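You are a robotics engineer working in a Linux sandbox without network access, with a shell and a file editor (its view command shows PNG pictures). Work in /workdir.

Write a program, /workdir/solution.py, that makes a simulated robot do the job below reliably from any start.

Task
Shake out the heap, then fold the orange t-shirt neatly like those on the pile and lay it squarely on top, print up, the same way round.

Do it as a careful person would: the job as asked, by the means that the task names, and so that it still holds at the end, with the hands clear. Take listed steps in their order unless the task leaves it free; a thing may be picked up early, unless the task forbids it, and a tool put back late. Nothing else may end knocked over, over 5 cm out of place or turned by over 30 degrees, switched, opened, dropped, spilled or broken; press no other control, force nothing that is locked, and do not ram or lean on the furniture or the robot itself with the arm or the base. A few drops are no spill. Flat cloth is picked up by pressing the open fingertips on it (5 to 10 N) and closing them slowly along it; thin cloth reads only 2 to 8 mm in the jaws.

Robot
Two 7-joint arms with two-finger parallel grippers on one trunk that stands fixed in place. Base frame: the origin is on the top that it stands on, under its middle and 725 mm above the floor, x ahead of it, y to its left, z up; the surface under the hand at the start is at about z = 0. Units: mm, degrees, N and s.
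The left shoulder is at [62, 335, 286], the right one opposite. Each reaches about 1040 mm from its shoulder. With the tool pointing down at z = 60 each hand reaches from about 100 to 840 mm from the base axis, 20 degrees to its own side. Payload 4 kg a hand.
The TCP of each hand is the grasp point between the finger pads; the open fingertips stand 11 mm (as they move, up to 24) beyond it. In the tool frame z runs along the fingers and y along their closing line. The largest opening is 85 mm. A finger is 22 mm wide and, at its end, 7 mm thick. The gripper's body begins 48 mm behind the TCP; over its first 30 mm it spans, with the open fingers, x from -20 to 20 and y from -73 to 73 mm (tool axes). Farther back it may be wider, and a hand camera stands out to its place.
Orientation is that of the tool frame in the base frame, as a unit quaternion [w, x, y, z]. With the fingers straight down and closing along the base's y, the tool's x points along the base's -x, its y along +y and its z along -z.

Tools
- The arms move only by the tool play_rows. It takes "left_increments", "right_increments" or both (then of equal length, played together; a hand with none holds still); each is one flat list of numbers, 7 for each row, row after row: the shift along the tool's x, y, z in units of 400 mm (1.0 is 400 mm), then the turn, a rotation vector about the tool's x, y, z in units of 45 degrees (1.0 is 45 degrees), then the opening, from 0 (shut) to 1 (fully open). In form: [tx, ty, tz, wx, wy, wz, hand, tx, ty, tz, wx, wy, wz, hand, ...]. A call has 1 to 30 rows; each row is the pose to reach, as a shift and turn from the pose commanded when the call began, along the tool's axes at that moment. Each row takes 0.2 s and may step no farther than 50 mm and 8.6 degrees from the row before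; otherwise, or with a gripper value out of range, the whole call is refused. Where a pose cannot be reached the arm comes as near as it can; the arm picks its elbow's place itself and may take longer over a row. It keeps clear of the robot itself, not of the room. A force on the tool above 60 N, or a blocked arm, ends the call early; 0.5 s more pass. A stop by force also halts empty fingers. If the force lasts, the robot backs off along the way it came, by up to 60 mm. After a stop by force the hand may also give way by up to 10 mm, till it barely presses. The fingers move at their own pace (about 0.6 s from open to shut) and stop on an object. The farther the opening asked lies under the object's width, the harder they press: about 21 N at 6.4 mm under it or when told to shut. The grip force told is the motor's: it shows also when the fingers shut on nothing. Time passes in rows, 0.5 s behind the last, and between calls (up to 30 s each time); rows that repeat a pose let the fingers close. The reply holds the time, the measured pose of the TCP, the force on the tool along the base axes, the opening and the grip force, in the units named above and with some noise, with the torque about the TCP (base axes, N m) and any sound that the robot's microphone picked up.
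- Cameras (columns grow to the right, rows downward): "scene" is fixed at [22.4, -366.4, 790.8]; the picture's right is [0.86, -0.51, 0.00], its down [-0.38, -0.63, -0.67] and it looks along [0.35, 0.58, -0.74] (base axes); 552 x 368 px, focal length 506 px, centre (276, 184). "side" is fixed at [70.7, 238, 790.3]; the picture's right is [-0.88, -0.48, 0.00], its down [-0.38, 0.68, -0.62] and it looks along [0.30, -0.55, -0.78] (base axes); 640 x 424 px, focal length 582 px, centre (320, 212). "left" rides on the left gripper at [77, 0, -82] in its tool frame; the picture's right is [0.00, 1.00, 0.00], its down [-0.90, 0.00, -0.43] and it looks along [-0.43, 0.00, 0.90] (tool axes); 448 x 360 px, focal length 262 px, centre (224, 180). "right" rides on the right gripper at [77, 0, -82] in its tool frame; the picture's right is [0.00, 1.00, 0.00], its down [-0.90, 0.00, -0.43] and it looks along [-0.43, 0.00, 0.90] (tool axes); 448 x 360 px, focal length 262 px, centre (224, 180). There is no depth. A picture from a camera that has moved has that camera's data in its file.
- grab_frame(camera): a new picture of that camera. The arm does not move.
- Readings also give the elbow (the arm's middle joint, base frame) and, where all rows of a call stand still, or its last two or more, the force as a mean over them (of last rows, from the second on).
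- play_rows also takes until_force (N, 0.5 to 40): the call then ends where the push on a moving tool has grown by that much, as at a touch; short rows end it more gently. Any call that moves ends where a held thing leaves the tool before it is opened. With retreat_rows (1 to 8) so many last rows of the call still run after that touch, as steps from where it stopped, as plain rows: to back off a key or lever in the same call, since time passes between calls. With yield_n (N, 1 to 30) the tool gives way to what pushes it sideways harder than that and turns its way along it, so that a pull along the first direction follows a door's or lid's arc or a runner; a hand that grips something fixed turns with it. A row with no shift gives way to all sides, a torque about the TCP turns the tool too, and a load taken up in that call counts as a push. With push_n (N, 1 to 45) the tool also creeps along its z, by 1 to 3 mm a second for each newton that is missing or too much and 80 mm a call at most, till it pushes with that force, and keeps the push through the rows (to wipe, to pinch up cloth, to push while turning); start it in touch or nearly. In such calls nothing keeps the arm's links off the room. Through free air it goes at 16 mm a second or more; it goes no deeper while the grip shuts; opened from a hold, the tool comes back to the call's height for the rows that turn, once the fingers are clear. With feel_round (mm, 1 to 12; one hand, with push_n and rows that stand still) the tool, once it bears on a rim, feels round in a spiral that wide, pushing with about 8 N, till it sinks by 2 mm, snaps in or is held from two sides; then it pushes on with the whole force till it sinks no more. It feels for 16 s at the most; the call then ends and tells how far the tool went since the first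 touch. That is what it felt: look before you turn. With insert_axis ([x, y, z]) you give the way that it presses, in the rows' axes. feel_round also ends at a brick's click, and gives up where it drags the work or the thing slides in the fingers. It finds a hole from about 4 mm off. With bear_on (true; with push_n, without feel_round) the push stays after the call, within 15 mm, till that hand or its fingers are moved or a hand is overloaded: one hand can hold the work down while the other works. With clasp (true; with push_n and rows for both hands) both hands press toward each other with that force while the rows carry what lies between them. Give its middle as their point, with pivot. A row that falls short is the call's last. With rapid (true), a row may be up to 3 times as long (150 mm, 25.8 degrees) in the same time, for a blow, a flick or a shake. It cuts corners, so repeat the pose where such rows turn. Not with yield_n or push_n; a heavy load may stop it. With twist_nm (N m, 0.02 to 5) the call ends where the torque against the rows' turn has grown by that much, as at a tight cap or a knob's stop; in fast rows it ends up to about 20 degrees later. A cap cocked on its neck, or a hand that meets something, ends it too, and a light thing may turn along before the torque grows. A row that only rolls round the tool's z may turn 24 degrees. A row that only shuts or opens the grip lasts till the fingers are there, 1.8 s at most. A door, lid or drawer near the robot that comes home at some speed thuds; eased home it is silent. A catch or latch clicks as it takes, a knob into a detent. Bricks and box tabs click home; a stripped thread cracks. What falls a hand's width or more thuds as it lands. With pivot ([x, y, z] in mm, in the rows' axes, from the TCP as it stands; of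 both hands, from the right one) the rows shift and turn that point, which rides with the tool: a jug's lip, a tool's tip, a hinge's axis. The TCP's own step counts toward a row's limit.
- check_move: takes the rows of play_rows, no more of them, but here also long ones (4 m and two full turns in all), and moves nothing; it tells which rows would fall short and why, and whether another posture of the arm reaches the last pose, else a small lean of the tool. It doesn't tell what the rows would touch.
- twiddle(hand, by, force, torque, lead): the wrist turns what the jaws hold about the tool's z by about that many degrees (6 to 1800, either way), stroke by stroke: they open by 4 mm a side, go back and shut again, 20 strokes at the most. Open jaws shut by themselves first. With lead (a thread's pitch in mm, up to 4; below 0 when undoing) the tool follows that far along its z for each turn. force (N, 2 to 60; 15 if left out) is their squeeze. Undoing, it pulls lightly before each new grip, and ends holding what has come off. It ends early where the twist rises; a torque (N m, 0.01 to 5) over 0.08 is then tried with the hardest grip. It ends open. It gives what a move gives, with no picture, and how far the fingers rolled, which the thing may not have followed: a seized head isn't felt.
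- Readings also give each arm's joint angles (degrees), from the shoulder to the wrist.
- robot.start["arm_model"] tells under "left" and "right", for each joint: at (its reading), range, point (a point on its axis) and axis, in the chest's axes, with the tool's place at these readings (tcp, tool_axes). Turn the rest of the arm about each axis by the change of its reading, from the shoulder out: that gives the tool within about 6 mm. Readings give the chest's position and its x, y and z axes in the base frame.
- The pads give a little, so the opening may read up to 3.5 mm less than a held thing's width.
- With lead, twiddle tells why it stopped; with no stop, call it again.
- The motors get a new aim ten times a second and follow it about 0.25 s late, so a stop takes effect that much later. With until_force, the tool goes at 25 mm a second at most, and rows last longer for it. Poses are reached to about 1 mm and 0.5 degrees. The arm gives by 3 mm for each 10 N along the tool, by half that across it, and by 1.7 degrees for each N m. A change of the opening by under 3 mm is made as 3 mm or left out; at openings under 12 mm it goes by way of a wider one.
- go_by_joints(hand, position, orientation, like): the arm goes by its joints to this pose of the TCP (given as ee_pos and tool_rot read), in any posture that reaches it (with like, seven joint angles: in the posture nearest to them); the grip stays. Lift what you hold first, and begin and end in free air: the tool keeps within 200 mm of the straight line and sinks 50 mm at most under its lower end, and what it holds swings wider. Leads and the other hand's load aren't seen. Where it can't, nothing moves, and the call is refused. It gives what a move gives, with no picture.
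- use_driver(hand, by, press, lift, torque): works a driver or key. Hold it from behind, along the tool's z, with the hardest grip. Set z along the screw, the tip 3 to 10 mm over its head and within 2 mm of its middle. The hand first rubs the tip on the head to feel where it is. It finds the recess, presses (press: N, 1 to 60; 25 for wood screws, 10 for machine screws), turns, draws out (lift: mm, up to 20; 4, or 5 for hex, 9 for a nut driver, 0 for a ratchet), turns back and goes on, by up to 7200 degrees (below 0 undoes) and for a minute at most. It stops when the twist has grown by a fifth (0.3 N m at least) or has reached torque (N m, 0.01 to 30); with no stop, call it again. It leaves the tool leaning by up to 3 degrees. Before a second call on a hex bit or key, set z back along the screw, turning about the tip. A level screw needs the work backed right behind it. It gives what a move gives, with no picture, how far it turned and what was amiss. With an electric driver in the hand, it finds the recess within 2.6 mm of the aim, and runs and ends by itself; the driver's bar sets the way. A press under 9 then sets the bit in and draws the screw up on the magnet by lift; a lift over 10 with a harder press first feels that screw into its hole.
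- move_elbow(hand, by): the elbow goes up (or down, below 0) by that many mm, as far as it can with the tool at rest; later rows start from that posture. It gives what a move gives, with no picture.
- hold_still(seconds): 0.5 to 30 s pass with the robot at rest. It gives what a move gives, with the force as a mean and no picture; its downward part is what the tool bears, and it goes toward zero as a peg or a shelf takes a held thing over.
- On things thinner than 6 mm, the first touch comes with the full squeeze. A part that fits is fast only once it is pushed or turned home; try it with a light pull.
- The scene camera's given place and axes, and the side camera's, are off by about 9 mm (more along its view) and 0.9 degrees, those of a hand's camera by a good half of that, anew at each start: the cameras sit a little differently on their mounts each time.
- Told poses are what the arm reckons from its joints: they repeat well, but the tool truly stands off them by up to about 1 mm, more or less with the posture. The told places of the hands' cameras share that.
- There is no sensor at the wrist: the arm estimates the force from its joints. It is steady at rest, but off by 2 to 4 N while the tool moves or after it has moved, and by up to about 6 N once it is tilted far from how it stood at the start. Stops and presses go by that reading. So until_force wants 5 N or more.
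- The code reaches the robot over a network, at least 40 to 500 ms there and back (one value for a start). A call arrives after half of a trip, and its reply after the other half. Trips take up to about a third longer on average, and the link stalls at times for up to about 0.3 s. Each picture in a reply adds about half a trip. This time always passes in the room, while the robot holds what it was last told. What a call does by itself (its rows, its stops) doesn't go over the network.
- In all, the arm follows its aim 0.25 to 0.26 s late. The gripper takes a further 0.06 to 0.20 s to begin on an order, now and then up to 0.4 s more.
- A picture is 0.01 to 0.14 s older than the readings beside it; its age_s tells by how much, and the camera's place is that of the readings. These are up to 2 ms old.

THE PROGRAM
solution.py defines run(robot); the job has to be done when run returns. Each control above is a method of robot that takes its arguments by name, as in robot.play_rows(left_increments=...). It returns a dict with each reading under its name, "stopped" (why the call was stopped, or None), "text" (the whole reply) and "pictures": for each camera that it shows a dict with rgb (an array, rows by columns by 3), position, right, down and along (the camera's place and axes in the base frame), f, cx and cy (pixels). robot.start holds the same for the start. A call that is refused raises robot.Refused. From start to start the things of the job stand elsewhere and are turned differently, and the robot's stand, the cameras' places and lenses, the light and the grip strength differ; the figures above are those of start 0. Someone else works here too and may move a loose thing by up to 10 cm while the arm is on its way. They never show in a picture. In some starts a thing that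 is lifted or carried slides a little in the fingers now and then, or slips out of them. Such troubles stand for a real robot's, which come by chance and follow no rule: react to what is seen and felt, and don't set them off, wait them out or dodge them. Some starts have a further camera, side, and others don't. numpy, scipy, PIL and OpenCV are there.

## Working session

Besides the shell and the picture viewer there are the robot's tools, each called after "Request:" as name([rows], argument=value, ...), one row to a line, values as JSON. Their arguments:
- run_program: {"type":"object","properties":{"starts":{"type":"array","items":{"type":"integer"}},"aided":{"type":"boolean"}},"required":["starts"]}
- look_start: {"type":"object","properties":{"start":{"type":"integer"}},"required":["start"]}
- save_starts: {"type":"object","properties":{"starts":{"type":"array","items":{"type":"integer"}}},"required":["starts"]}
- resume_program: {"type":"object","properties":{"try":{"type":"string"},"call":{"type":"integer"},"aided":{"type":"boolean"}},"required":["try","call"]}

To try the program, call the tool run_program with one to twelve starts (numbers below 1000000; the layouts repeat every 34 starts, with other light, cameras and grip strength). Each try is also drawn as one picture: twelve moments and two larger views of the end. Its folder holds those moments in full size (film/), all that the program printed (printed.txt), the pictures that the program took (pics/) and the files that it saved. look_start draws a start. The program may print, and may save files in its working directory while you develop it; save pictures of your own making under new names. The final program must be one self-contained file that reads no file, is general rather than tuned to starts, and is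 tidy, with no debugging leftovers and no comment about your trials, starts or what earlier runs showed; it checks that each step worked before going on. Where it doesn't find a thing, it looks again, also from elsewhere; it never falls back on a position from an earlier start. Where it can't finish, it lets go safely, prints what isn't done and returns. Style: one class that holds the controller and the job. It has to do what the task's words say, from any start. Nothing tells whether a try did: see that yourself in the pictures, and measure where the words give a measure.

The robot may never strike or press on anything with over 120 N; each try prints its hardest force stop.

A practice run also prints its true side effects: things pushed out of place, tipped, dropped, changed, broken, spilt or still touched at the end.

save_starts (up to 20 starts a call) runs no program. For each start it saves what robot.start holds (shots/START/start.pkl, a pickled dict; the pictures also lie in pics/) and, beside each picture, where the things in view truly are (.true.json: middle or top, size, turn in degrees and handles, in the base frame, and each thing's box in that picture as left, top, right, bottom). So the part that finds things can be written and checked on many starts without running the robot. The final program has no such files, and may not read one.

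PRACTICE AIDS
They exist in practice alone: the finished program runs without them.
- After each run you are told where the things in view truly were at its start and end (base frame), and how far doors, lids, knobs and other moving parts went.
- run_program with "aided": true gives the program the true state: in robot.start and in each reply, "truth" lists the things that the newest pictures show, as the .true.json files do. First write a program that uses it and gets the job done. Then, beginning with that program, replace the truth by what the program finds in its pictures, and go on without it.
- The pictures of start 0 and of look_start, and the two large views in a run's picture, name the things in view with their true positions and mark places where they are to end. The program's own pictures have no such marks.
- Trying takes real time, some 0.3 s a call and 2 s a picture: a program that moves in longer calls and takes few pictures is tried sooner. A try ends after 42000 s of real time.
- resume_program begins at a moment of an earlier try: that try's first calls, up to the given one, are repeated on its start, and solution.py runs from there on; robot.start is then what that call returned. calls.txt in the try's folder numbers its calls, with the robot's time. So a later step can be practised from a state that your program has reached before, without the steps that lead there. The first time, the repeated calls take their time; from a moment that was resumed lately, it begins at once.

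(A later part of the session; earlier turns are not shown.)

```bash
cd /workdir; ls; wc -l dev/main.py dev/final_a.py solution.py; sed -n 1,260p dev/main.py
```

```text
__pycache__
dev
pics
runs
shots
solution.py
start0
  1386 dev/main.py
  1330 dev/final_a.py
  1539 solution.py
  4255 total
"""Shakes out a crumpled t-shirt, folds it like those on the pile and lays it on top of them.

Lengths are in mm and angles in degrees, in the base frame. A pose of a hand is
[x, y, z, yaw, lean x, lean y, opening], a way is a list of poses. A frame on the table is
(origin, heading), with y along the heading and x to the right of it; a shirt's frame has its
origin in the middle of the hem and heads for the collar.
"""
from collections import namedtuple
from itertools import permutations, product

import cv2
import numpy as np
from scipy import ndimage
from scipy.spatial.transform import Rotation

HANDS = ("left", "right")
SIDE = {"left": 1, "right": -1}
OPEN, AJAR = 85.0, 26.0
FINGERTIP = 24.0
UPPER_ARM, FOREARM, HAND = 421.0, 314.0, 309.5
CAMERA = np.array([77.0, 0.0, -82.0])
# Balls (x, y, z, radius) that cover the hand, in the tool frame; RADII adds those of the arm.
HAND_BALLS = np.array([
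    [0, 0, -12, 14], [0, 46, -58, 24], [0, -46, -58, 24], [0, 0, -100, 42], [80, 0, -85, 28],
    [-45, 0, -125, 24], [48, 24, -175, 30], [48, -24, -175, 30], [0, 0, -170, 46],
    [0, 0, -240, 46], [0, 0, -310, 52]], float)
RADII = np.r_[HAND_BALLS[:, 3], 45, 50, 64, 52, 52]
ELBOW_SHARE = np.r_[np.zeros(len(HAND_BALLS)), 1, 2, 3, 2, 1] / 3
CLEARANCE = 22.0
SILL_FROM_END = 680.0
PILE_RIM = np.array([10.0, 13.0])
RAISED = np.array([0, 0, 70.0, 0, 0, 0, 0])

UNSEEN, OTHER, MAT, WOOD, CLOTH = range(5)
FINGER_GREY = np.array([1.045, 1.0, 0.985])
CELL = 2.5
GRID = np.stack(np.meshgrid(np.arange(-350, 950, CELL), np.arange(-950, 650, CELL), indexing="ij"), -1)

# The outline of half a t-shirt, in widths and lengths of the folded one.
PATTERN = np.array([(0, 0), (0.85, 0), (0.85, 1.12), (1.05, 1.12), (1.2, 1.42), (0.8, 1.7), (0.3, 1.88), (0, 1.88)])

# How a hand may stand during a gesture: least, most and best value and the cost of a degree off it, for
# the half turn of the hand, its yaw, and its pitch and lean at the pinch, aloft and at the release.
FOLDING = np.array([(0, 1, 0.5, 0), (-25, 25, 0, 0.15), (-35, 35, 0, 0.06), (-3, 2, 0, 0.5), (-50, 50, 0, 0.02),
                    (-40, 45, 5, 0.02), (-45, 45, 0, 0.05), (-25, 45, 30, 0.08)]).T
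HANGING = np.array([(0, 1, 0.5, 0), (-25, 25, 0, 0.15), (-35, 35, 0, 0.06), (-3, 2, 0, 0.5), (-60, 60, 0, 0.03),
                    (-65, 65, 0, 0.02), (-45, 45, 0, 0.04), (-45, 45, 20, 0.04)]).T
CARRYING = np.array([(0, 1, 0.5, 0), (-20, 20, 0, 0.15), (-30, 30, 0, 0.1), (-3, 2, 0, 0.5), (-80, 80, 0, 0.02),
                     (-70, 70, 10, 0.08), (-55, 55, 0, 0.05), (-45, 55, 20, 0.06)]).T
BALANCING = np.array([(0, 1, 0.5, 0), (-8, 8, 0, 0.3), (-6, 6, 0, 0.3), (-3, 2, 0, 0.5), (-6, 6, 0, 0.3),
                      (-50, 0, -30, 0.1), (-6, 6, 0, 0.3), (-20, 50, 26, 0.08)]).T

CUFF_INSET, CUFF_SPAN, CUFF_DRAG = 24, 420, 50
HEM_DRAG, DIP = 55, 290
INSET, FOLD_LIFT, OVERSHOOT, EDGE_TIP, PRESS = 26, 0.9, 10, 3, 8
HALF_INSET, HALF_TIP, HEM_SHORT = 28, 6, 18
CARRY_LANDING, CARRY_TAUT = 16, 3

# A way to hold the folded shirt by its fold: how far from its sides (None is one hand in the middle), how deep and
# how far tipped the pinch is, how far the collar is dragged as it comes down, how far short of its place the shirt
# is let go, the shares of the pile's width to fold the hem and the shoulders to, and what choosing it costs.
Hold = namedtuple("Hold", "margin inset tip drag short widths cost")
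BY_CORNERS = Hold(20, 36, 8, 50, 0, (0.87, 0.96), 0)
HOLDS = [BY_CORNERS, BY_CORNERS._replace(margin=11, cost=20), BY_CORNERS._replace(drag=20, short=100, cost=30)]
ONE_HANDED = Hold(None, 32, 10, 55, 0, (0.97, 1.0), 130)
# The least that the jaws read with all layers of the folded shirt between them.
ALL_LAYERS = 4.6
ATTEMPTS, PLACE_STEPS = 3, 600


def unit(angle):
    return np.stack([np.cos(np.radians(angle)), np.sin(np.radians(angle))], -1)


def bearing(v):
    return np.degrees(np.arctan2(v[..., 1], v[..., 0]))


def wrap(angle):
    return (angle + 180) % 360 - 180


def left_of(v):
    return np.stack([-v[..., 1], v[..., 0]], -1)


def norm(v):
    return np.sqrt((v * v).sum(-1))


def over(x):
    return np.maximum(x, 0)


def dear(want):
    """What a want of margin costs."""
    return want + want ** 2 / 12


def acos(x):
    return np.degrees(np.arccos(np.clip(x, -1, 1)))


def world(frame, points):
    return frame[0] + np.asarray(points) @ unit(frame[1] + np.array([-90, 0]))


def local(frame, points):
    return (points - frame[0]) @ unit(frame[1] + np.array([-90, 0])).T


def swung(pivot, start, end, shares):
    """Points on the way from one place to another, round a pivot."""
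    a, b, shares = start - pivot, end - pivot, np.array(shares)
    return pivot + (norm(a) + shares * (norm(b) - norm(a)))[:, None] * unit(bearing(a) + shares * wrap(bearing(b) - bearing(a)))


def axis_of(points):
    """The bearing of the line along which these points spread the most."""
    return bearing(np.linalg.eigh(np.cov(points.T))[1][:, 1])


def lookup(chart, points):
    index = np.clip(np.round((points - GRID[0, 0]) / CELL).astype(int), 0, np.array(chart.shape) - 1)
    return chart[index[..., 0], index[..., 1]]


def attitude(poses):
    """The tool's axes at these poses, as the columns of rotation matrices."""
    flat = poses.reshape(-1, 7)
    zero = np.zeros(len(flat))
    lean = Rotation.from_rotvec(np.c_[-flat[:, 5], flat[:, 4], zero], degrees=True)
    yaw = Rotation.from_rotvec(np.c_[zero, zero, flat[:, 3]], degrees=True)
    return ((lean * yaw).as_matrix() * [-1, 1, -1]).reshape(*poses.shape[:-1], 3, 3)


def as_pose(place, axes, opening):
    lean = unit(bearing(-axes[:, 2])) * acos(-axes[2, 2])
    upright = Rotation.from_rotvec([lean[1], -lean[0], 0], degrees=True).apply(-axes[:, 0])
    return np.r_[place, bearing(upright), lean, opening]


def drawn_back(poses, by):
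    """These poses, moved back along the fingers."""
    poses = np.array(poses, float)
    poses[..., :3] -= by * attitude(poses)[..., 2]
    return poses


def gesture(path, tilts):
    """Ways of a hand, one for each row of tilts, whose fingertips follow a path, with approach and retreat.

    The path's rows are x, y, z, the bearing of the closing line, the stage (0 at the pinch,
    1 aloft, 2 at the release), the opening and by how much the outer finger is tipped down.
    """
    closing = unit(path[:, 3])
    blend = over(1 - np.abs(path[:, 4] - np.arange(3)[:, None]))
    ways = np.zeros((len(tilts), len(path), 7))
    ways[..., :3], ways[..., 6] = path[:, :3], path[:, 5]
    ways[..., 3] = path[:, 3] + 90 + 180 * np.round(tilts[:, :1]) + tilts[:, 1:2]
    pitch, lean = tilts[:, 2::2] @ blend, tilts[:, 3::2] @ blend - path[:, 6]
    ways[..., 4:6] = pitch[..., None] * left_of(closing) + lean[..., None] * closing
    ways = drawn_back(ways, FINGERTIP)
    before, after = drawn_back(ways[:, :1], 45), drawn_back(ways[:, -1:], 40)
    after[..., 6] = AJAR
    return np.concatenate([before + RAISED, before, ways, after, after + RAISED], 1)


def between(ways, step, turn):
    """These ways with poses put in, so that all move together in steps no longer than those given."""
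    legs = np.diff(ways, axis=-2)
    lean, yaw = norm(legs[..., 4:6]), np.abs(legs[..., 3])
    need = np.maximum(norm(legs[..., :3]) / step, (np.hypot(yaw, lean) + 0.3 * np.minimum(yaw, lean)) / turn)
    counts = np.ceil(need.max(tuple(range(need.ndim - 1)))).clip(1).astype(int)
    poses = [ways[..., k, :] + legs[..., k, :] * (i + 1) / n for k, n in enumerate(counts) for i in range(n)]
    return np.stack([ways[..., 0, :]] + poses, -2)


def white_balance(picture):
    """The gains that give the grey fingers, the darkest things at the picture's foot, their usual colour."""
    foot = cv2.GaussianBlur(picture["rgb"].astype(np.float32), (0, 0), 1.5)[-70:].reshape(-1, 3)
    low, high = np.percentile(foot.sum(1), (8, 28))
    fingers = foot[(foot.sum(1) >= low) & (foot.sum(1) <= high)].mean(0)
    return FINGER_GREY * fingers[1] / fingers


def classify(picture):
    """What each pixel shows, told by its colour."""
    rgb = cv2.GaussianBlur(picture["rgb"].astype(np.float32) / 255, (0, 0), 0.9)
    light, red, yellow = cv2.split(cv2.cvtColor(rgb, cv2.COLOR_RGB2Lab))
    warmth = np.hypot(red, yellow) / (light + 16)
    cloth = (red > np.interp(light, [20, 40, 60, 70, 78, 85], [10.5, 14.5, 17.5, 15.5, 11.5, 7])) & (yellow > red)
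    if (cloth & (red > 20)).any():
        # Where sunlight saturates the red channel, only the other two tell the cloth from wood.
        spread = rgb[..., 1] - rgb[..., 2]
        glaring = spread > max(0.87 * np.percentile(spread[cloth & (red > 20)], 90), 0.24)
        cloth = np.where((rgb[..., 0] > 0.95) & (light > 78), glaring, cloth)
    mat = (red < -3) & (red < -0.3 * yellow) & (light > 12) & ((light < 80) | (rgb[..., 1] > rgb[..., 0] + 0.012) & (red < -6))
    wood = (warmth > 0.15) & (yellow > 8) & ~cloth & ~mat
    if wood.any():
        wood &= warmth > 0.65 * np.percentile(warmth[wood], 70)
    wood |= (rgb[..., 0] > 0.985) & (rgb[..., 1] > 0.95) & (yellow > 12)
    return np.select([cloth, mat, wood], [CLOTH, MAT, WOOD], OTHER).astype(np.uint8)


def flatten(picture, height, image=None):
    """What the picture (or an image made of it) shows at each cell of the grid, taken to lie at this height."""
    ray = np.dstack([GRID, np.full(GRID.shape[:2], height)]) - picture["position"]
    scale = picture["f"] / np.maximum(ray @ picture["along"], 1.0)
    column = ray @ picture["right"] * scale + picture["cx"] - 0.5
    row = ray @ picture["down"] * scale + picture["cy"] - 0.5
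    image = classify(picture) if image is None else image
    return cv2.remap(image, column.astype(np.float32), row.astype(np.float32), cv2.INTER_NEAREST)


def mosaic(pictures, height):
    """One chart of several pictures; each cell comes from the steepest view that isn't hidden."""
    charts = np.array([flatten(p, height) for p in pictures])
    doubt = np.array([norm(GRID - np.array(p["position"][:2])) for p in pictures])
    doubt += 2000 * (charts == OTHER) + 4000 * (charts == UNSEEN)
    return np.take_along_axis(charts, doubt.argmin(0)[None], 0)[0]


def patches(mask, least_area):
    """The connected parts of a mask, with their holes filled, the largest first."""
    labels, _ = ndimage.label(ndimage.binary_opening(mask, iterations=2))
    areas = np.bincount(labels.ravel())[1:] * CELL ** 2
    return [ndimage.binary_fill_holes(labels == k + 1) for k in np.argsort(-areas) if areas[k] > least_area]


def cut_off(chart, patch):
    return (chart[ndimage.binary_dilation(patch, iterations=3)] == UNSEEN).any()


def hull(mask):
    rim = cv2.convexHull(np.argwhere(mask)[:, ::-1].astype(np.int32))
    return cv2.fillConvexPoly(np.zeros(mask.shape, np.uint8), rim, 1) > 0


def print_on(chart, patch):
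    """The points of the print, a white spot well within this patch of cloth, or None."""
    depth = CELL * ndimage.distance_transform_edt(patch)
    spots = [GRID[spot] for spot in patches(patch & (chart == OTHER), 2500)]
    return next((spot for spot in spots if lookup(depth, spot.mean(0)) > 45), None)


def printed_patch(picture, height, near):
    """The points of the printed cloth nearest to a place and those of its print, or None."""
    chart = flatten(picture, height)
    found = [(patch, print_on(chart, patch)) for patch in map(hull, patches(ndimage.binary_closing(chart == CLOTH, iterations=2), 12000))]
    found = [item for item in found if item[1] is not None]
    if not found:
        return None
    patch, printed = min(found, key=lambda item: norm(item[1].mean(0) - near))
    # In sunlight the cloth and the board under it come to look alike, but the board stays the paler.
    depth = flatten(picture, height, cv2.cvtColor(cv2.GaussianBlur(picture["rgb"], (0, 0), 0.9), cv2.COLOR_RGB2HSV)[..., 1])
    board = ndimage.binary_dilation(patch, iterations=8) & ~patch & (chart == WOOD)
    deep = depth > (np.median(depth[patch & (chart == CLOTH)]) + np.median(np.r_[depth[board], 0])) / 2
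    deep = ndimage.binary_opening(deep & (chart >= WOOD) & ndimage.binary_dilation(patch, iterations=4), iterations=2)
    return GRID[hull(deep)], printed
```

```bash
cd /workdir; sed -n 260,640p dev/main.py
```

```text
    return GRID[hull(deep)], printed


def shoulders(frame, printed):
    """Where the upper half of a print begins and ends in x."""
    x, y = local(frame, printed).T
    return np.percentile(x[y > y.mean()], (1, 99))


def corners(frame, cloth, margin):
    """Where to pinch the end of the cloth that is farthest behind this frame, so far from its two sides."""
    x, y = local(frame, cloth).T
    places = np.percentile(x[y < y.min() + 75], (2, 98)) + (margin, -margin)
    return np.array([(at, y[np.abs(x - at) < 6].min()) for at in places])


class ShirtFolder:
    """Drives both arms, reads the cameras and does the job."""

    def __init__(self, robot):
        self.robot, self.now = robot, robot.start
        chest, axes = np.array(self.now["chest position"]), np.array(self.now["chest axes"])
        self.arm, self.shoulder = {}, {}
        for hand in HANDS:
            model = self.now["arm_model"][hand]
            axis, point = np.array(model["axis"]) @ axes, np.array(model["point"]) @ axes + chest
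            axis /= norm(axis)[:, None]
            self.arm[hand] = dict(
                at=np.array(model["at"]), range=np.array(model["range"]), point=point, axis=axis,
                cross=np.cross(np.eye(3), axis[:, None]), tcp=np.array(model["tcp"]) @ axes + chest,
                tool=(np.array(model["tool_axes"]) @ axes).T)
            self.shoulder[hand] = np.r_[point[0, :2], point[1, 2]]
        self.opening = {hand: OPEN for hand in HANDS}
        self.random = np.random.default_rng(0)
        self.wall = self.space = self.mat = None
        self.sill = -np.inf
        self.things = np.full(GRID.shape[:2], 1000.0)
        self.pile = self.pile_size = self.pile_print = None
        self.pile_height = 50.0
        self.cloth, self.clutter, self.print_up = None, None, False
        self.good_tilts, self.usable_holds = {}, []
        self.squint = {hand: np.zeros(2) for hand in HANDS}
        self.gains = {hand: white_balance(self.now["pictures"][hand]) for hand in HANDS}

    # ---- readings

    def joints(self, hand):
        return np.array(self.now[hand + "_joint angles"], float)

    def rotation(self, hand):
        return Rotation.from_quat(np.roll(self.now[hand + "_tool_rot"], -1))

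    def pose(self, hand):
        return as_pose(self.now[hand + "_ee_pos"], self.rotation(hand).as_matrix(), self.opening[hand])

    def holds(self, hands, thickness=0.5):
        return all(self.now[hand + "_grip_width"] > thickness for hand in hands)

    def corrected(self, hand, picture):
        """The picture without its camera's colour cast and squint."""
        curves = [np.interp(picture["rgb"][..., k], (0, 160, 255), (0, 160 * gain, 255)) for k, gain in enumerate(self.gains[hand])]
        rgb = np.dstack(curves).round().astype(np.uint8)
        return dict(picture, rgb=rgb, cx=picture["cx"] + self.squint[hand][0], cy=picture["cy"] + self.squint[hand][1])

    def picture(self, hand):
        return self.corrected(hand, self.robot.grab_frame(camera=hand)["pictures"][hand])

    # ---- the model of the arms

    def chain(self, hand, q):
        """The tool's place and axes, and each joint's point and axis, at the joint angles q."""
        arm = self.arm[hand]
        turns = np.moveaxis(np.radians(q - arm["at"]), -1, 0)[..., None, None]
        rot, shift = np.broadcast_to(np.eye(3), q.shape[:-1] + (3, 3)), np.zeros(3)
        points, axes = [], []
        for point, axis, cross, turn in zip(arm["point"], arm["axis"], arm["cross"], turns):
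            points.append(rot @ point + shift)
            axes.append(rot @ axis)
            rot = rot @ (np.eye(3) + np.sin(turn) * cross + (1 - np.cos(turn)) * (cross @ cross))
            shift = points[-1] - rot @ point
        return rot @ arm["tcp"] + shift, rot @ arm["tool"], np.stack(points, -2), np.stack(axes, -2)

    def follow(self, hand, q, place, goal):
        """The joint angles nearest to q that bring the tool to a pose close by."""
        for _ in range(2):
            tcp, tool, points, axes = self.chain(hand, q)
            error = np.concatenate([(place - tcp) / 1000, np.cross(tool, goal, axis=-2).sum(-1) / 2], -1)
            effect = np.concatenate([np.cross(axes, (tcp[..., None, :] - points) / 1000), axes], -1)
            step = effect @ np.linalg.solve(np.swapaxes(effect, -1, -2) @ effect + 1e-4 * np.eye(6), error[..., None])
            q = q + np.clip(np.degrees(step[..., 0]), -30, 30)
        return q

    def solve(self, hand, poses):
        """The joint angles for these poses with the elbow up."""
        goal = attitude(poses)
        wrist = poses[..., :3] - HAND * goal[..., 2] - self.shoulder[hand]
        far = np.clip(norm(wrist), 200, UPPER_ARM + FOREARM - 5)
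        q = np.zeros(poses.shape)
        q[..., 0] = -SIDE[hand] * bearing(wrist)
        q[..., 1] = acos(wrist[..., 2] / norm(wrist))
        q[..., 1] -= acos((UPPER_ARM ** 2 + far ** 2 - FOREARM ** 2) / (2 * UPPER_ARM * far))
        q[..., 3] = 180 - acos((UPPER_ARM ** 2 + FOREARM ** 2 - far ** 2) / (2 * UPPER_ARM * FOREARM))
        rest = np.swapaxes(self.chain(hand, q)[1], -1, -2) @ goal
        q[..., 4] = SIDE[hand] * bearing(-rest[..., :2, 2])
        q[..., 5] = acos(rest[..., 2, 2])
        q[..., 6] = -SIDE[hand] * bearing(rest[..., 2, :2])
        return self.follow(hand, q, poses[..., :3], goal)

    def track(self, hand, q, ways):
        """The joint angles along these ways, as the arm takes them from q."""
        goals, angles = attitude(ways), []
        for k in range(ways.shape[-2]):
            q = self.follow(hand, q, ways[..., k, :3], goals[..., k, :, :])
            angles.append(q)
        return np.stack(angles, -2)

    def balls(self, hand, q):
        tcp, tool, points, _ = self.chain(hand, q)
        elbow, wrist = points[..., 3, :], points[..., 5, :]
        links = [wrist + (elbow - wrist) * t for t in (1 / 3, 2 / 3, 1)]
        links += [elbow + (self.shoulder[hand] - elbow) * t for t in (1 / 3, 2 / 3)]
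        gripper = tcp[..., None, :] + HAND_BALLS[:, :3] @ np.swapaxes(tool, -1, -2)
        return np.concatenate([gripper, np.stack(links, -2)], -2)

    def room(self, hand, balls, sway):
        """How far an arm's balls keep from the wall and its sill, the robot's stand and the table's things."""
        x, y, z = np.moveaxis(balls, -1, 0)
        along, wall = np.moveaxis(-local(self.wall, balls[..., :2]), -1, 0)
        sill = np.sqrt(over(wall - 62) ** 2 + over(np.abs(z - 185) - 20) ** 2 + over(self.sill - along) ** 2)
        foot = np.sqrt(over(np.abs(x + 25) - 65) ** 2 + y ** 2 + over(z - 100) ** 2) - 32
        mast = np.hypot(np.hypot(x + 0.3 * over(z - 110), y), over(z - 900)) - 22
        gap = np.minimum.reduce([wall - sway[..., None] * ELBOW_SHARE, sill, foot, mast]) - RADII
        for side, shoulder in self.shoulder.items():
            n = len(HAND_BALLS) if side == hand else len(RADII)
            column = np.hypot(norm(balls[..., :n, :2] - shoulder[:2]), over(z[..., :n] - shoulder[2])) - 55
            gap[..., :n] = np.minimum(gap[..., :n], np.minimum(column, norm(balls[..., :n, :] - shoulder) - 78) - RADII[:n])
        below = np.minimum(z, np.hypot(lookup(self.things, balls[..., :2]), over(z - 45))) + 15 - RADII
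        return np.minimum(gap.min(-1), below[..., 1:].min(-1))

    @staticmethod
    def apart(a, b):
        square = (a * a).sum(-1)[..., :, None] + (b * b).sum(-1)[..., None, :] - 2 * a @ np.swapaxes(b, -1, -2)
        return (np.sqrt(over(square)) - RADII[:, None] - RADII).min((-1, -2))

    def ease(self, hand, q):
        """The least margin of each posture, in clearance or its worth in joint travel, and its balls."""
        low, high = self.arm[hand]["range"].T
        balls = self.balls(hand, q)
        travel = np.minimum(q - low, high - q) * [3, 3, 3, 7, 3, 4, 3]
        margins = [travel.min(-1), 2 * (q[..., 3] - 12), 14 + np.abs(q[..., 5])]
        # The elbow's place is the less certain, the farther it has swung out and the straighter the wrist is.
        sway = 2 * np.abs(q[..., 2]) + 3 * over(35 - np.abs(q[..., 5]))
        return np.minimum.reduce(margins + [self.room(hand, balls, sway)]), balls

    # ---- planning

    def rate(self, hand, ways, bias):
        """The best of these ways for one arm: their numbers, want of margin, cost and balls."""
        count = ways.shape[1]
        timed = between(np.dstack([ways, np.tile(np.arange(count), (len(ways), 1))]), 120, 30)
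        poses = timed[..., :7]
        q = self.track(hand, self.solve(hand, ways[:, 0]), poses)
        ease, balls = self.ease(hand, q)
        miss = norm(self.chain(hand, q)[0] - poses[..., :3]).max(1)
        jump = np.abs(np.diff(q, axis=1)).max((1, 2), initial=0)
        want = np.maximum.reduce([over(CLEARANCE - ease.min(1)), miss - 3, (jump - 55) / 2])
        cost = dear(want) + bias + 0.03 * over(50 - ease.min(1))
        best = np.argsort(cost)[:50]
        moments = np.arange(0, count - 0.9, 0.5)
        shares = np.array([np.interp(moments, timed[0, :, 7], one) for one in np.eye(poses.shape[1])])
        return best, want[best], cost[best], np.einsum("wpbx,pm->wmbx", balls[best], shares, optimize=True)

    def rests(self, hand):
        """Places where a hand may wait while the other works."""
        poses = np.array([np.r_[self.shoulder[hand][:2] + far * unit(angle), 360, angle + 180, 0, 0, OPEN]
                          for far in (300, 420) for angle in range(-120, 121, 20)])
        effort = np.abs(self.solve(hand, poses) - self.joints(hand))
        return poses[:, None], 0.015 * (effort.max(1) + effort[:, 0])

    def pair(self, left, right):
        """Of two arms' rated ways, the pair that fits best: its cost, want of margin and the ways' numbers."""
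        alone = left[2][:, None] + right[2]
        best = (np.inf,)
        for chunk in np.array_split(np.argsort(alone, axis=None), alone.size // 60 + 1)[:12]:
            i, j = np.unravel_index(chunk, alone.shape)
            if alone[i[0], j[0]] >= best[0]:
                break
            clash = over(CLEARANCE - self.apart(left[3][i], right[3][j]))
            cost = alone[i, j] + dear(0.7 * clash.max(-1) + 0.6 * clash.mean(-1))
            k = cost.argmin()
            want = max(left[1][i[k]], right[1][j[k]], clash[k].max())
            best = min(best, (cost[k], want, left[0][i[k]], right[0][j[k]]))
        return best

    def choose(self, options):
        """From (ways, bias) for one hand or both, the ways that fit best together; an idle hand gets a rest."""
        options = {hand: options.get(hand) or self.rests(hand) for hand in HANDS}
        numbers = self.pair(*(self.rate(hand, *options[hand]) for hand in HANDS))[2:]
        return {hand: options[hand][0][k] for hand, k in zip(HANDS, numbers)}

    def fit(self, paths, style, rounds, enough=0):
        """Searches the hands' tilts for these paths (hand -> path): gives the cost, want of margin and ways."""
        least, most, best, weight = style
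        tilts, ways, rated = {}, {}, {}
        known = {hand: self.good_tilts.setdefault((hand, style.tobytes()), []) for hand in paths}
        for hand in HANDS:
            if hand in paths:
                fresh = self.random.uniform(least, most, (64, 8))
                fresh[::2, 4::2] = fresh[::2, 2:3]
                fresh = np.clip(best + (fresh - best) * self.random.uniform(0.3, 1, (64, 1)), least, most)
                tilts[hand] = np.array(known[hand][-24:] + list(fresh))[:64]
            else:
                ways[hand], bias = self.rests(hand)
                rated[hand] = self.rate(hand, ways[hand], bias)
        for k in range(rounds):
            for hand, path in paths.items():
                ways[hand] = gesture(path, tilts[hand])
                rated[hand] = self.rate(hand, ways[hand], (np.abs(tilts[hand] - best) + (tilts[hand] - best) ** 2 / 40) @ weight)
            cost, want, *numbers = self.pair(rated["left"], rated["right"])
            if want < enough or want > 110 - 80 * k / rounds or k == rounds - 1:
                break
            for hand in paths:
                parents = tilts[hand][np.r_[[numbers[HANDS.index(hand)]] * 40, np.repeat(rated[hand][0][:8], 3)]]
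                change = self.random.normal(0, 0.25 * 0.75 ** k, parents.shape) * (self.random.random(parents.shape) < 0.5)
                change[::3, 4::2] = change[::3, 2:3]
                change[0] = 0
                tilts[hand] = np.clip(parents + change * (most - least), least, most)
        if want < CLEARANCE:
            for hand in paths:
                known[hand].append(tilts[hand][numbers[HANDS.index(hand)]])
        return cost, want, {hand: ways[hand][k] for hand, k in zip(HANDS, numbers)}

    def share(self, paths, style, rough=False):
        """Gives one or two paths to the hands that do them best: the cost, want of margin, ways and hands."""
        orders = sorted(permutations(HANDS, len(paths)), key=lambda hands: sum(
            norm(path[:, :2] - self.shoulder[hand][:2]).mean() for hand, path in zip(hands, paths)))
        best = (np.inf,)
        for k, hands in enumerate(orders * (1 if rough else 12)):
            found = self.fit(dict(zip(hands, paths)), style, *((4, 2) if rough else (8,)))
            best = min(best, (*found, hands), key=lambda item: item[0])
            if best[1] < (8 if rough else k - 3):
                break
        return best

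    def margin(self, tracks):
        """The least margin while the arms go through these joint angles; near its ends a way may be as tight as they."""
        found = {hand: self.ease(hand, track) for hand, track in tracks.items()}
        done = {hand: np.r_[0, np.cumsum(norm(np.diff(track, axis=0)))] for hand, track in tracks.items()}
        gaps = [(self.apart(found["left"][1], found["right"][1]), done["left"] + done["right"])]
        for hand in HANDS:
            gaps += [(found[hand][0], done[hand]), (found[hand][1][:, 0, 2] - 135, done[hand])]
        return min(np.min(gap + np.maximum(over(CLEARANCE - gap[0]) * over(1 - gone / 90),
                                           over(CLEARANCE - gap[-1]) * over(1 - (gone[-1] - gone) / 90))) for gap, gone in gaps)

    def route_margin(self, route):
        tracks = {hand: self.joints(hand)[None] for hand in HANDS}
        for leg in route:
            tracks = {hand: np.r_[track, np.linspace(track[-1], leg.get(hand, track[-1]), 20)] for hand, track in tracks.items()}
        return self.margin(tracks)

    def with_stop(self, route, hand, end):
        """The route with a random stop for this arm, drawn in and raised, before it goes to its end."""
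        via = self.joints(hand) + (end - self.joints(hand)) * self.random.uniform(0.1, 0.9)
        lift, bend = self.random.uniform(-15, 30), self.random.uniform(70, 125)
        via[:6] = via[0] + self.random.uniform(-50, 40), lift, 0, bend, 0, min(180 - lift - bend, 100)
        k = self.random.integers([leg.get(hand) is end for leg in route].index(True) + 1)
        return route[:k] + [{hand: via}] + route[k:]

    def route(self, ends, detour):
        """Legs (hand -> joint angles) that lead to these postures through free air."""
        plain = [[ends]] + [[{hand: ends[hand]} for hand in order] for order in permutations(ends)]
        best, margin = None, -np.inf
        for attempt in range(3 * detour, 1500):
            if attempt > 240 and attempt % 4:
                route = [{hand: q if q is ends[hand] else self.random.normal(q, (7, 6, 0, 7, 6, 7, 20))
                          for hand, q in leg.items()} for leg in best]
            else:
                route = best if attempt > 480 and len(best) < 5 else plain[attempt % len(plain)]
                for k in self.random.permutation(len(ends))[:(attempt >= 3) + (attempt % 120 >= 60)]:
                    route = self.with_stop(route, *list(ends.items())[k])
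            found = self.route_margin(route)
            if found > margin:
                best, margin = route, found
            if margin > 16:
                break
        if margin < 3:
            raise RuntimeError("the arms find no clear way")
        return best

    # ---- moving

    def play(self, rows, **options):
        """Plays up to 30 poses for each hand in one call; tells whether nothing stopped it."""
        increments = {}
        for hand, poses in rows.items():
            back = self.rotation(hand).inv()
            shift = back.apply(poses[:, :3] - self.pose(hand)[:3]) / 400
            turn = (back * Rotation.from_matrix(attitude(poses))).as_rotvec(degrees=True) / 45
            increments[hand + "_increments"] = np.c_[shift, turn, np.clip(poses[:, 6] / OPEN, 0, 1)].ravel().tolist()
            self.opening[hand] = poses[-1, 6]
        self.now = self.robot.play_rows(**increments, **options)
        return not self.now["stopped"]

    def from_here(self, ways, step, turn):
        full = np.array([[self.pose(hand), *way] for hand, way in ways.items()])
        full[:, :, 3] = np.unwrap(full[:, :, 3], period=360)
        return between(full, step, turn)[:, 1:]

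    def move(self, ways, step=42, **options):
        """Takes the hands along these ways; tells whether nothing stopped them."""
        while True:
            rows = self.from_here(ways, step, 7.8)
            if not self.play(dict(zip(ways, rows[:, :30])), **options):
                return False
            if rows.shape[1] <= 30:
                return True
            ways = dict(zip(ways, rows[:, 30:]))

    def swing(self, hand, q):
        """Goes by the joints to this posture; tells whether the robot would."""
        place, axes = self.chain(hand, q)[:2]
        turn = np.roll(Rotation.from_matrix(axes).as_quat(), 1)
        try:
            self.now = self.robot.go_by_joints(hand=hand, position=place.tolist(), orientation=turn.tolist(), like=q.tolist())
        except self.robot.Refused:
            return False
        return not self.now["stopped"]

    def glide(self, leg, openings):
        """Takes the arms straight through their joints' angles to these postures; tells whether they got there."""
        here = {hand: self.joints(hand) for hand in HANDS}
        count = 1
        for hand, q in leg.items():
            places, axes = self.chain(hand, np.linspace(here[hand], q, 25))[:2]
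            turns = Rotation.from_matrix(axes[1:] @ np.swapaxes(axes[:-1], 1, 2)).magnitude()
            count = max(count, int(24 * max(norm(np.diff(places, axis=0)).max() / 40, np.degrees(turns).max() / 7.2)) + 1)
        ways = {}
        for hand, q in leg.items():
            places, axes = self.chain(hand, np.linspace(here[hand], q, count + 1))[:2]
            ways[hand] = np.array([as_pose(place, tool, openings[hand]) for place, tool in zip(places, axes)])
        tracks = {hand: np.tile(q, (count + 2, 1)) for hand, q in here.items()}
        tracks.update({hand: np.vstack([self.track(hand, here[hand], ways[hand]), q]) for hand, q in leg.items()})
        near = all(np.abs(track[-1] - track[-2]).max() < 35 for track in tracks.values())
        if near and self.margin(tracks) > min(self.route_margin([leg]) - 3, 15):
            return self.move({hand: way[1:] for hand, way in ways.items()}, step=46)
        order = max(permutations(leg), key=lambda hands: self.route_margin([{hand: leg[hand]} for hand in hands]))
        clear = len(leg) == 1 or self.route_margin([{hand: leg[hand]} for hand in order]) > 10
        return clear and all(self.swing(hand, leg[hand]) for hand in order)

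    def travel(self, plan):
        """Brings the empty hands, elbows up, to where their ways begin."""
        ends = {hand: self.solve(hand, way[0]) for hand, way in plan.items()}
        openings = {hand: way[0, 6] for hand, way in plan.items()}
        for attempt in range(4):
            if all(self.glide(leg, openings) for leg in self.route(ends, attempt > 0)):
                break
        else:
            raise RuntimeError("the arms can't get to where they are needed")
        for hand, q in ends.items():
            if (np.abs(self.joints(hand) - q) > [5, 5, 5, 5, 12, 12, 12]).any():
                self.swing(hand, q)
        if any(self.opening[hand] != openings[hand] for hand in plan):
            self.move({hand: way[:1] for hand, way in plan.items()})

    # ---- seeing

    def views(self, hand, target, height, leans=(0, 10, 20, 32, 45)):
        """Poses from which the hand's camera looks down on the target, and their bias."""
        yaw, lean = np.array(list(product(range(0, 360, 15), leans))).T
        poses = np.c_[np.zeros((len(yaw), 3)), yaw, unit(yaw) * lean[:, None], np.full(len(yaw), OPEN)]
        axes = attitude(poses)
        ray = axes @ [-0.33, 0, 0.944]
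        poses[:, :3] = target + ray * height / ray[:, 2:] - axes @ CAMERA
        effort = np.abs(self.solve(hand, poses) - self.joints(hand)).max(1)
        return poses[:, None], 0.03 * effort + 0.2 * np.abs(lean - 20)

    def look_at(self, targets, height):
        """Pictures of these points (hand -> x, y, z) from above."""
        options = {}
        for hand, target in targets.items():
            ways, bias = zip(*(self.views(hand, target, height * share) for share in (1, 0.85)))
```

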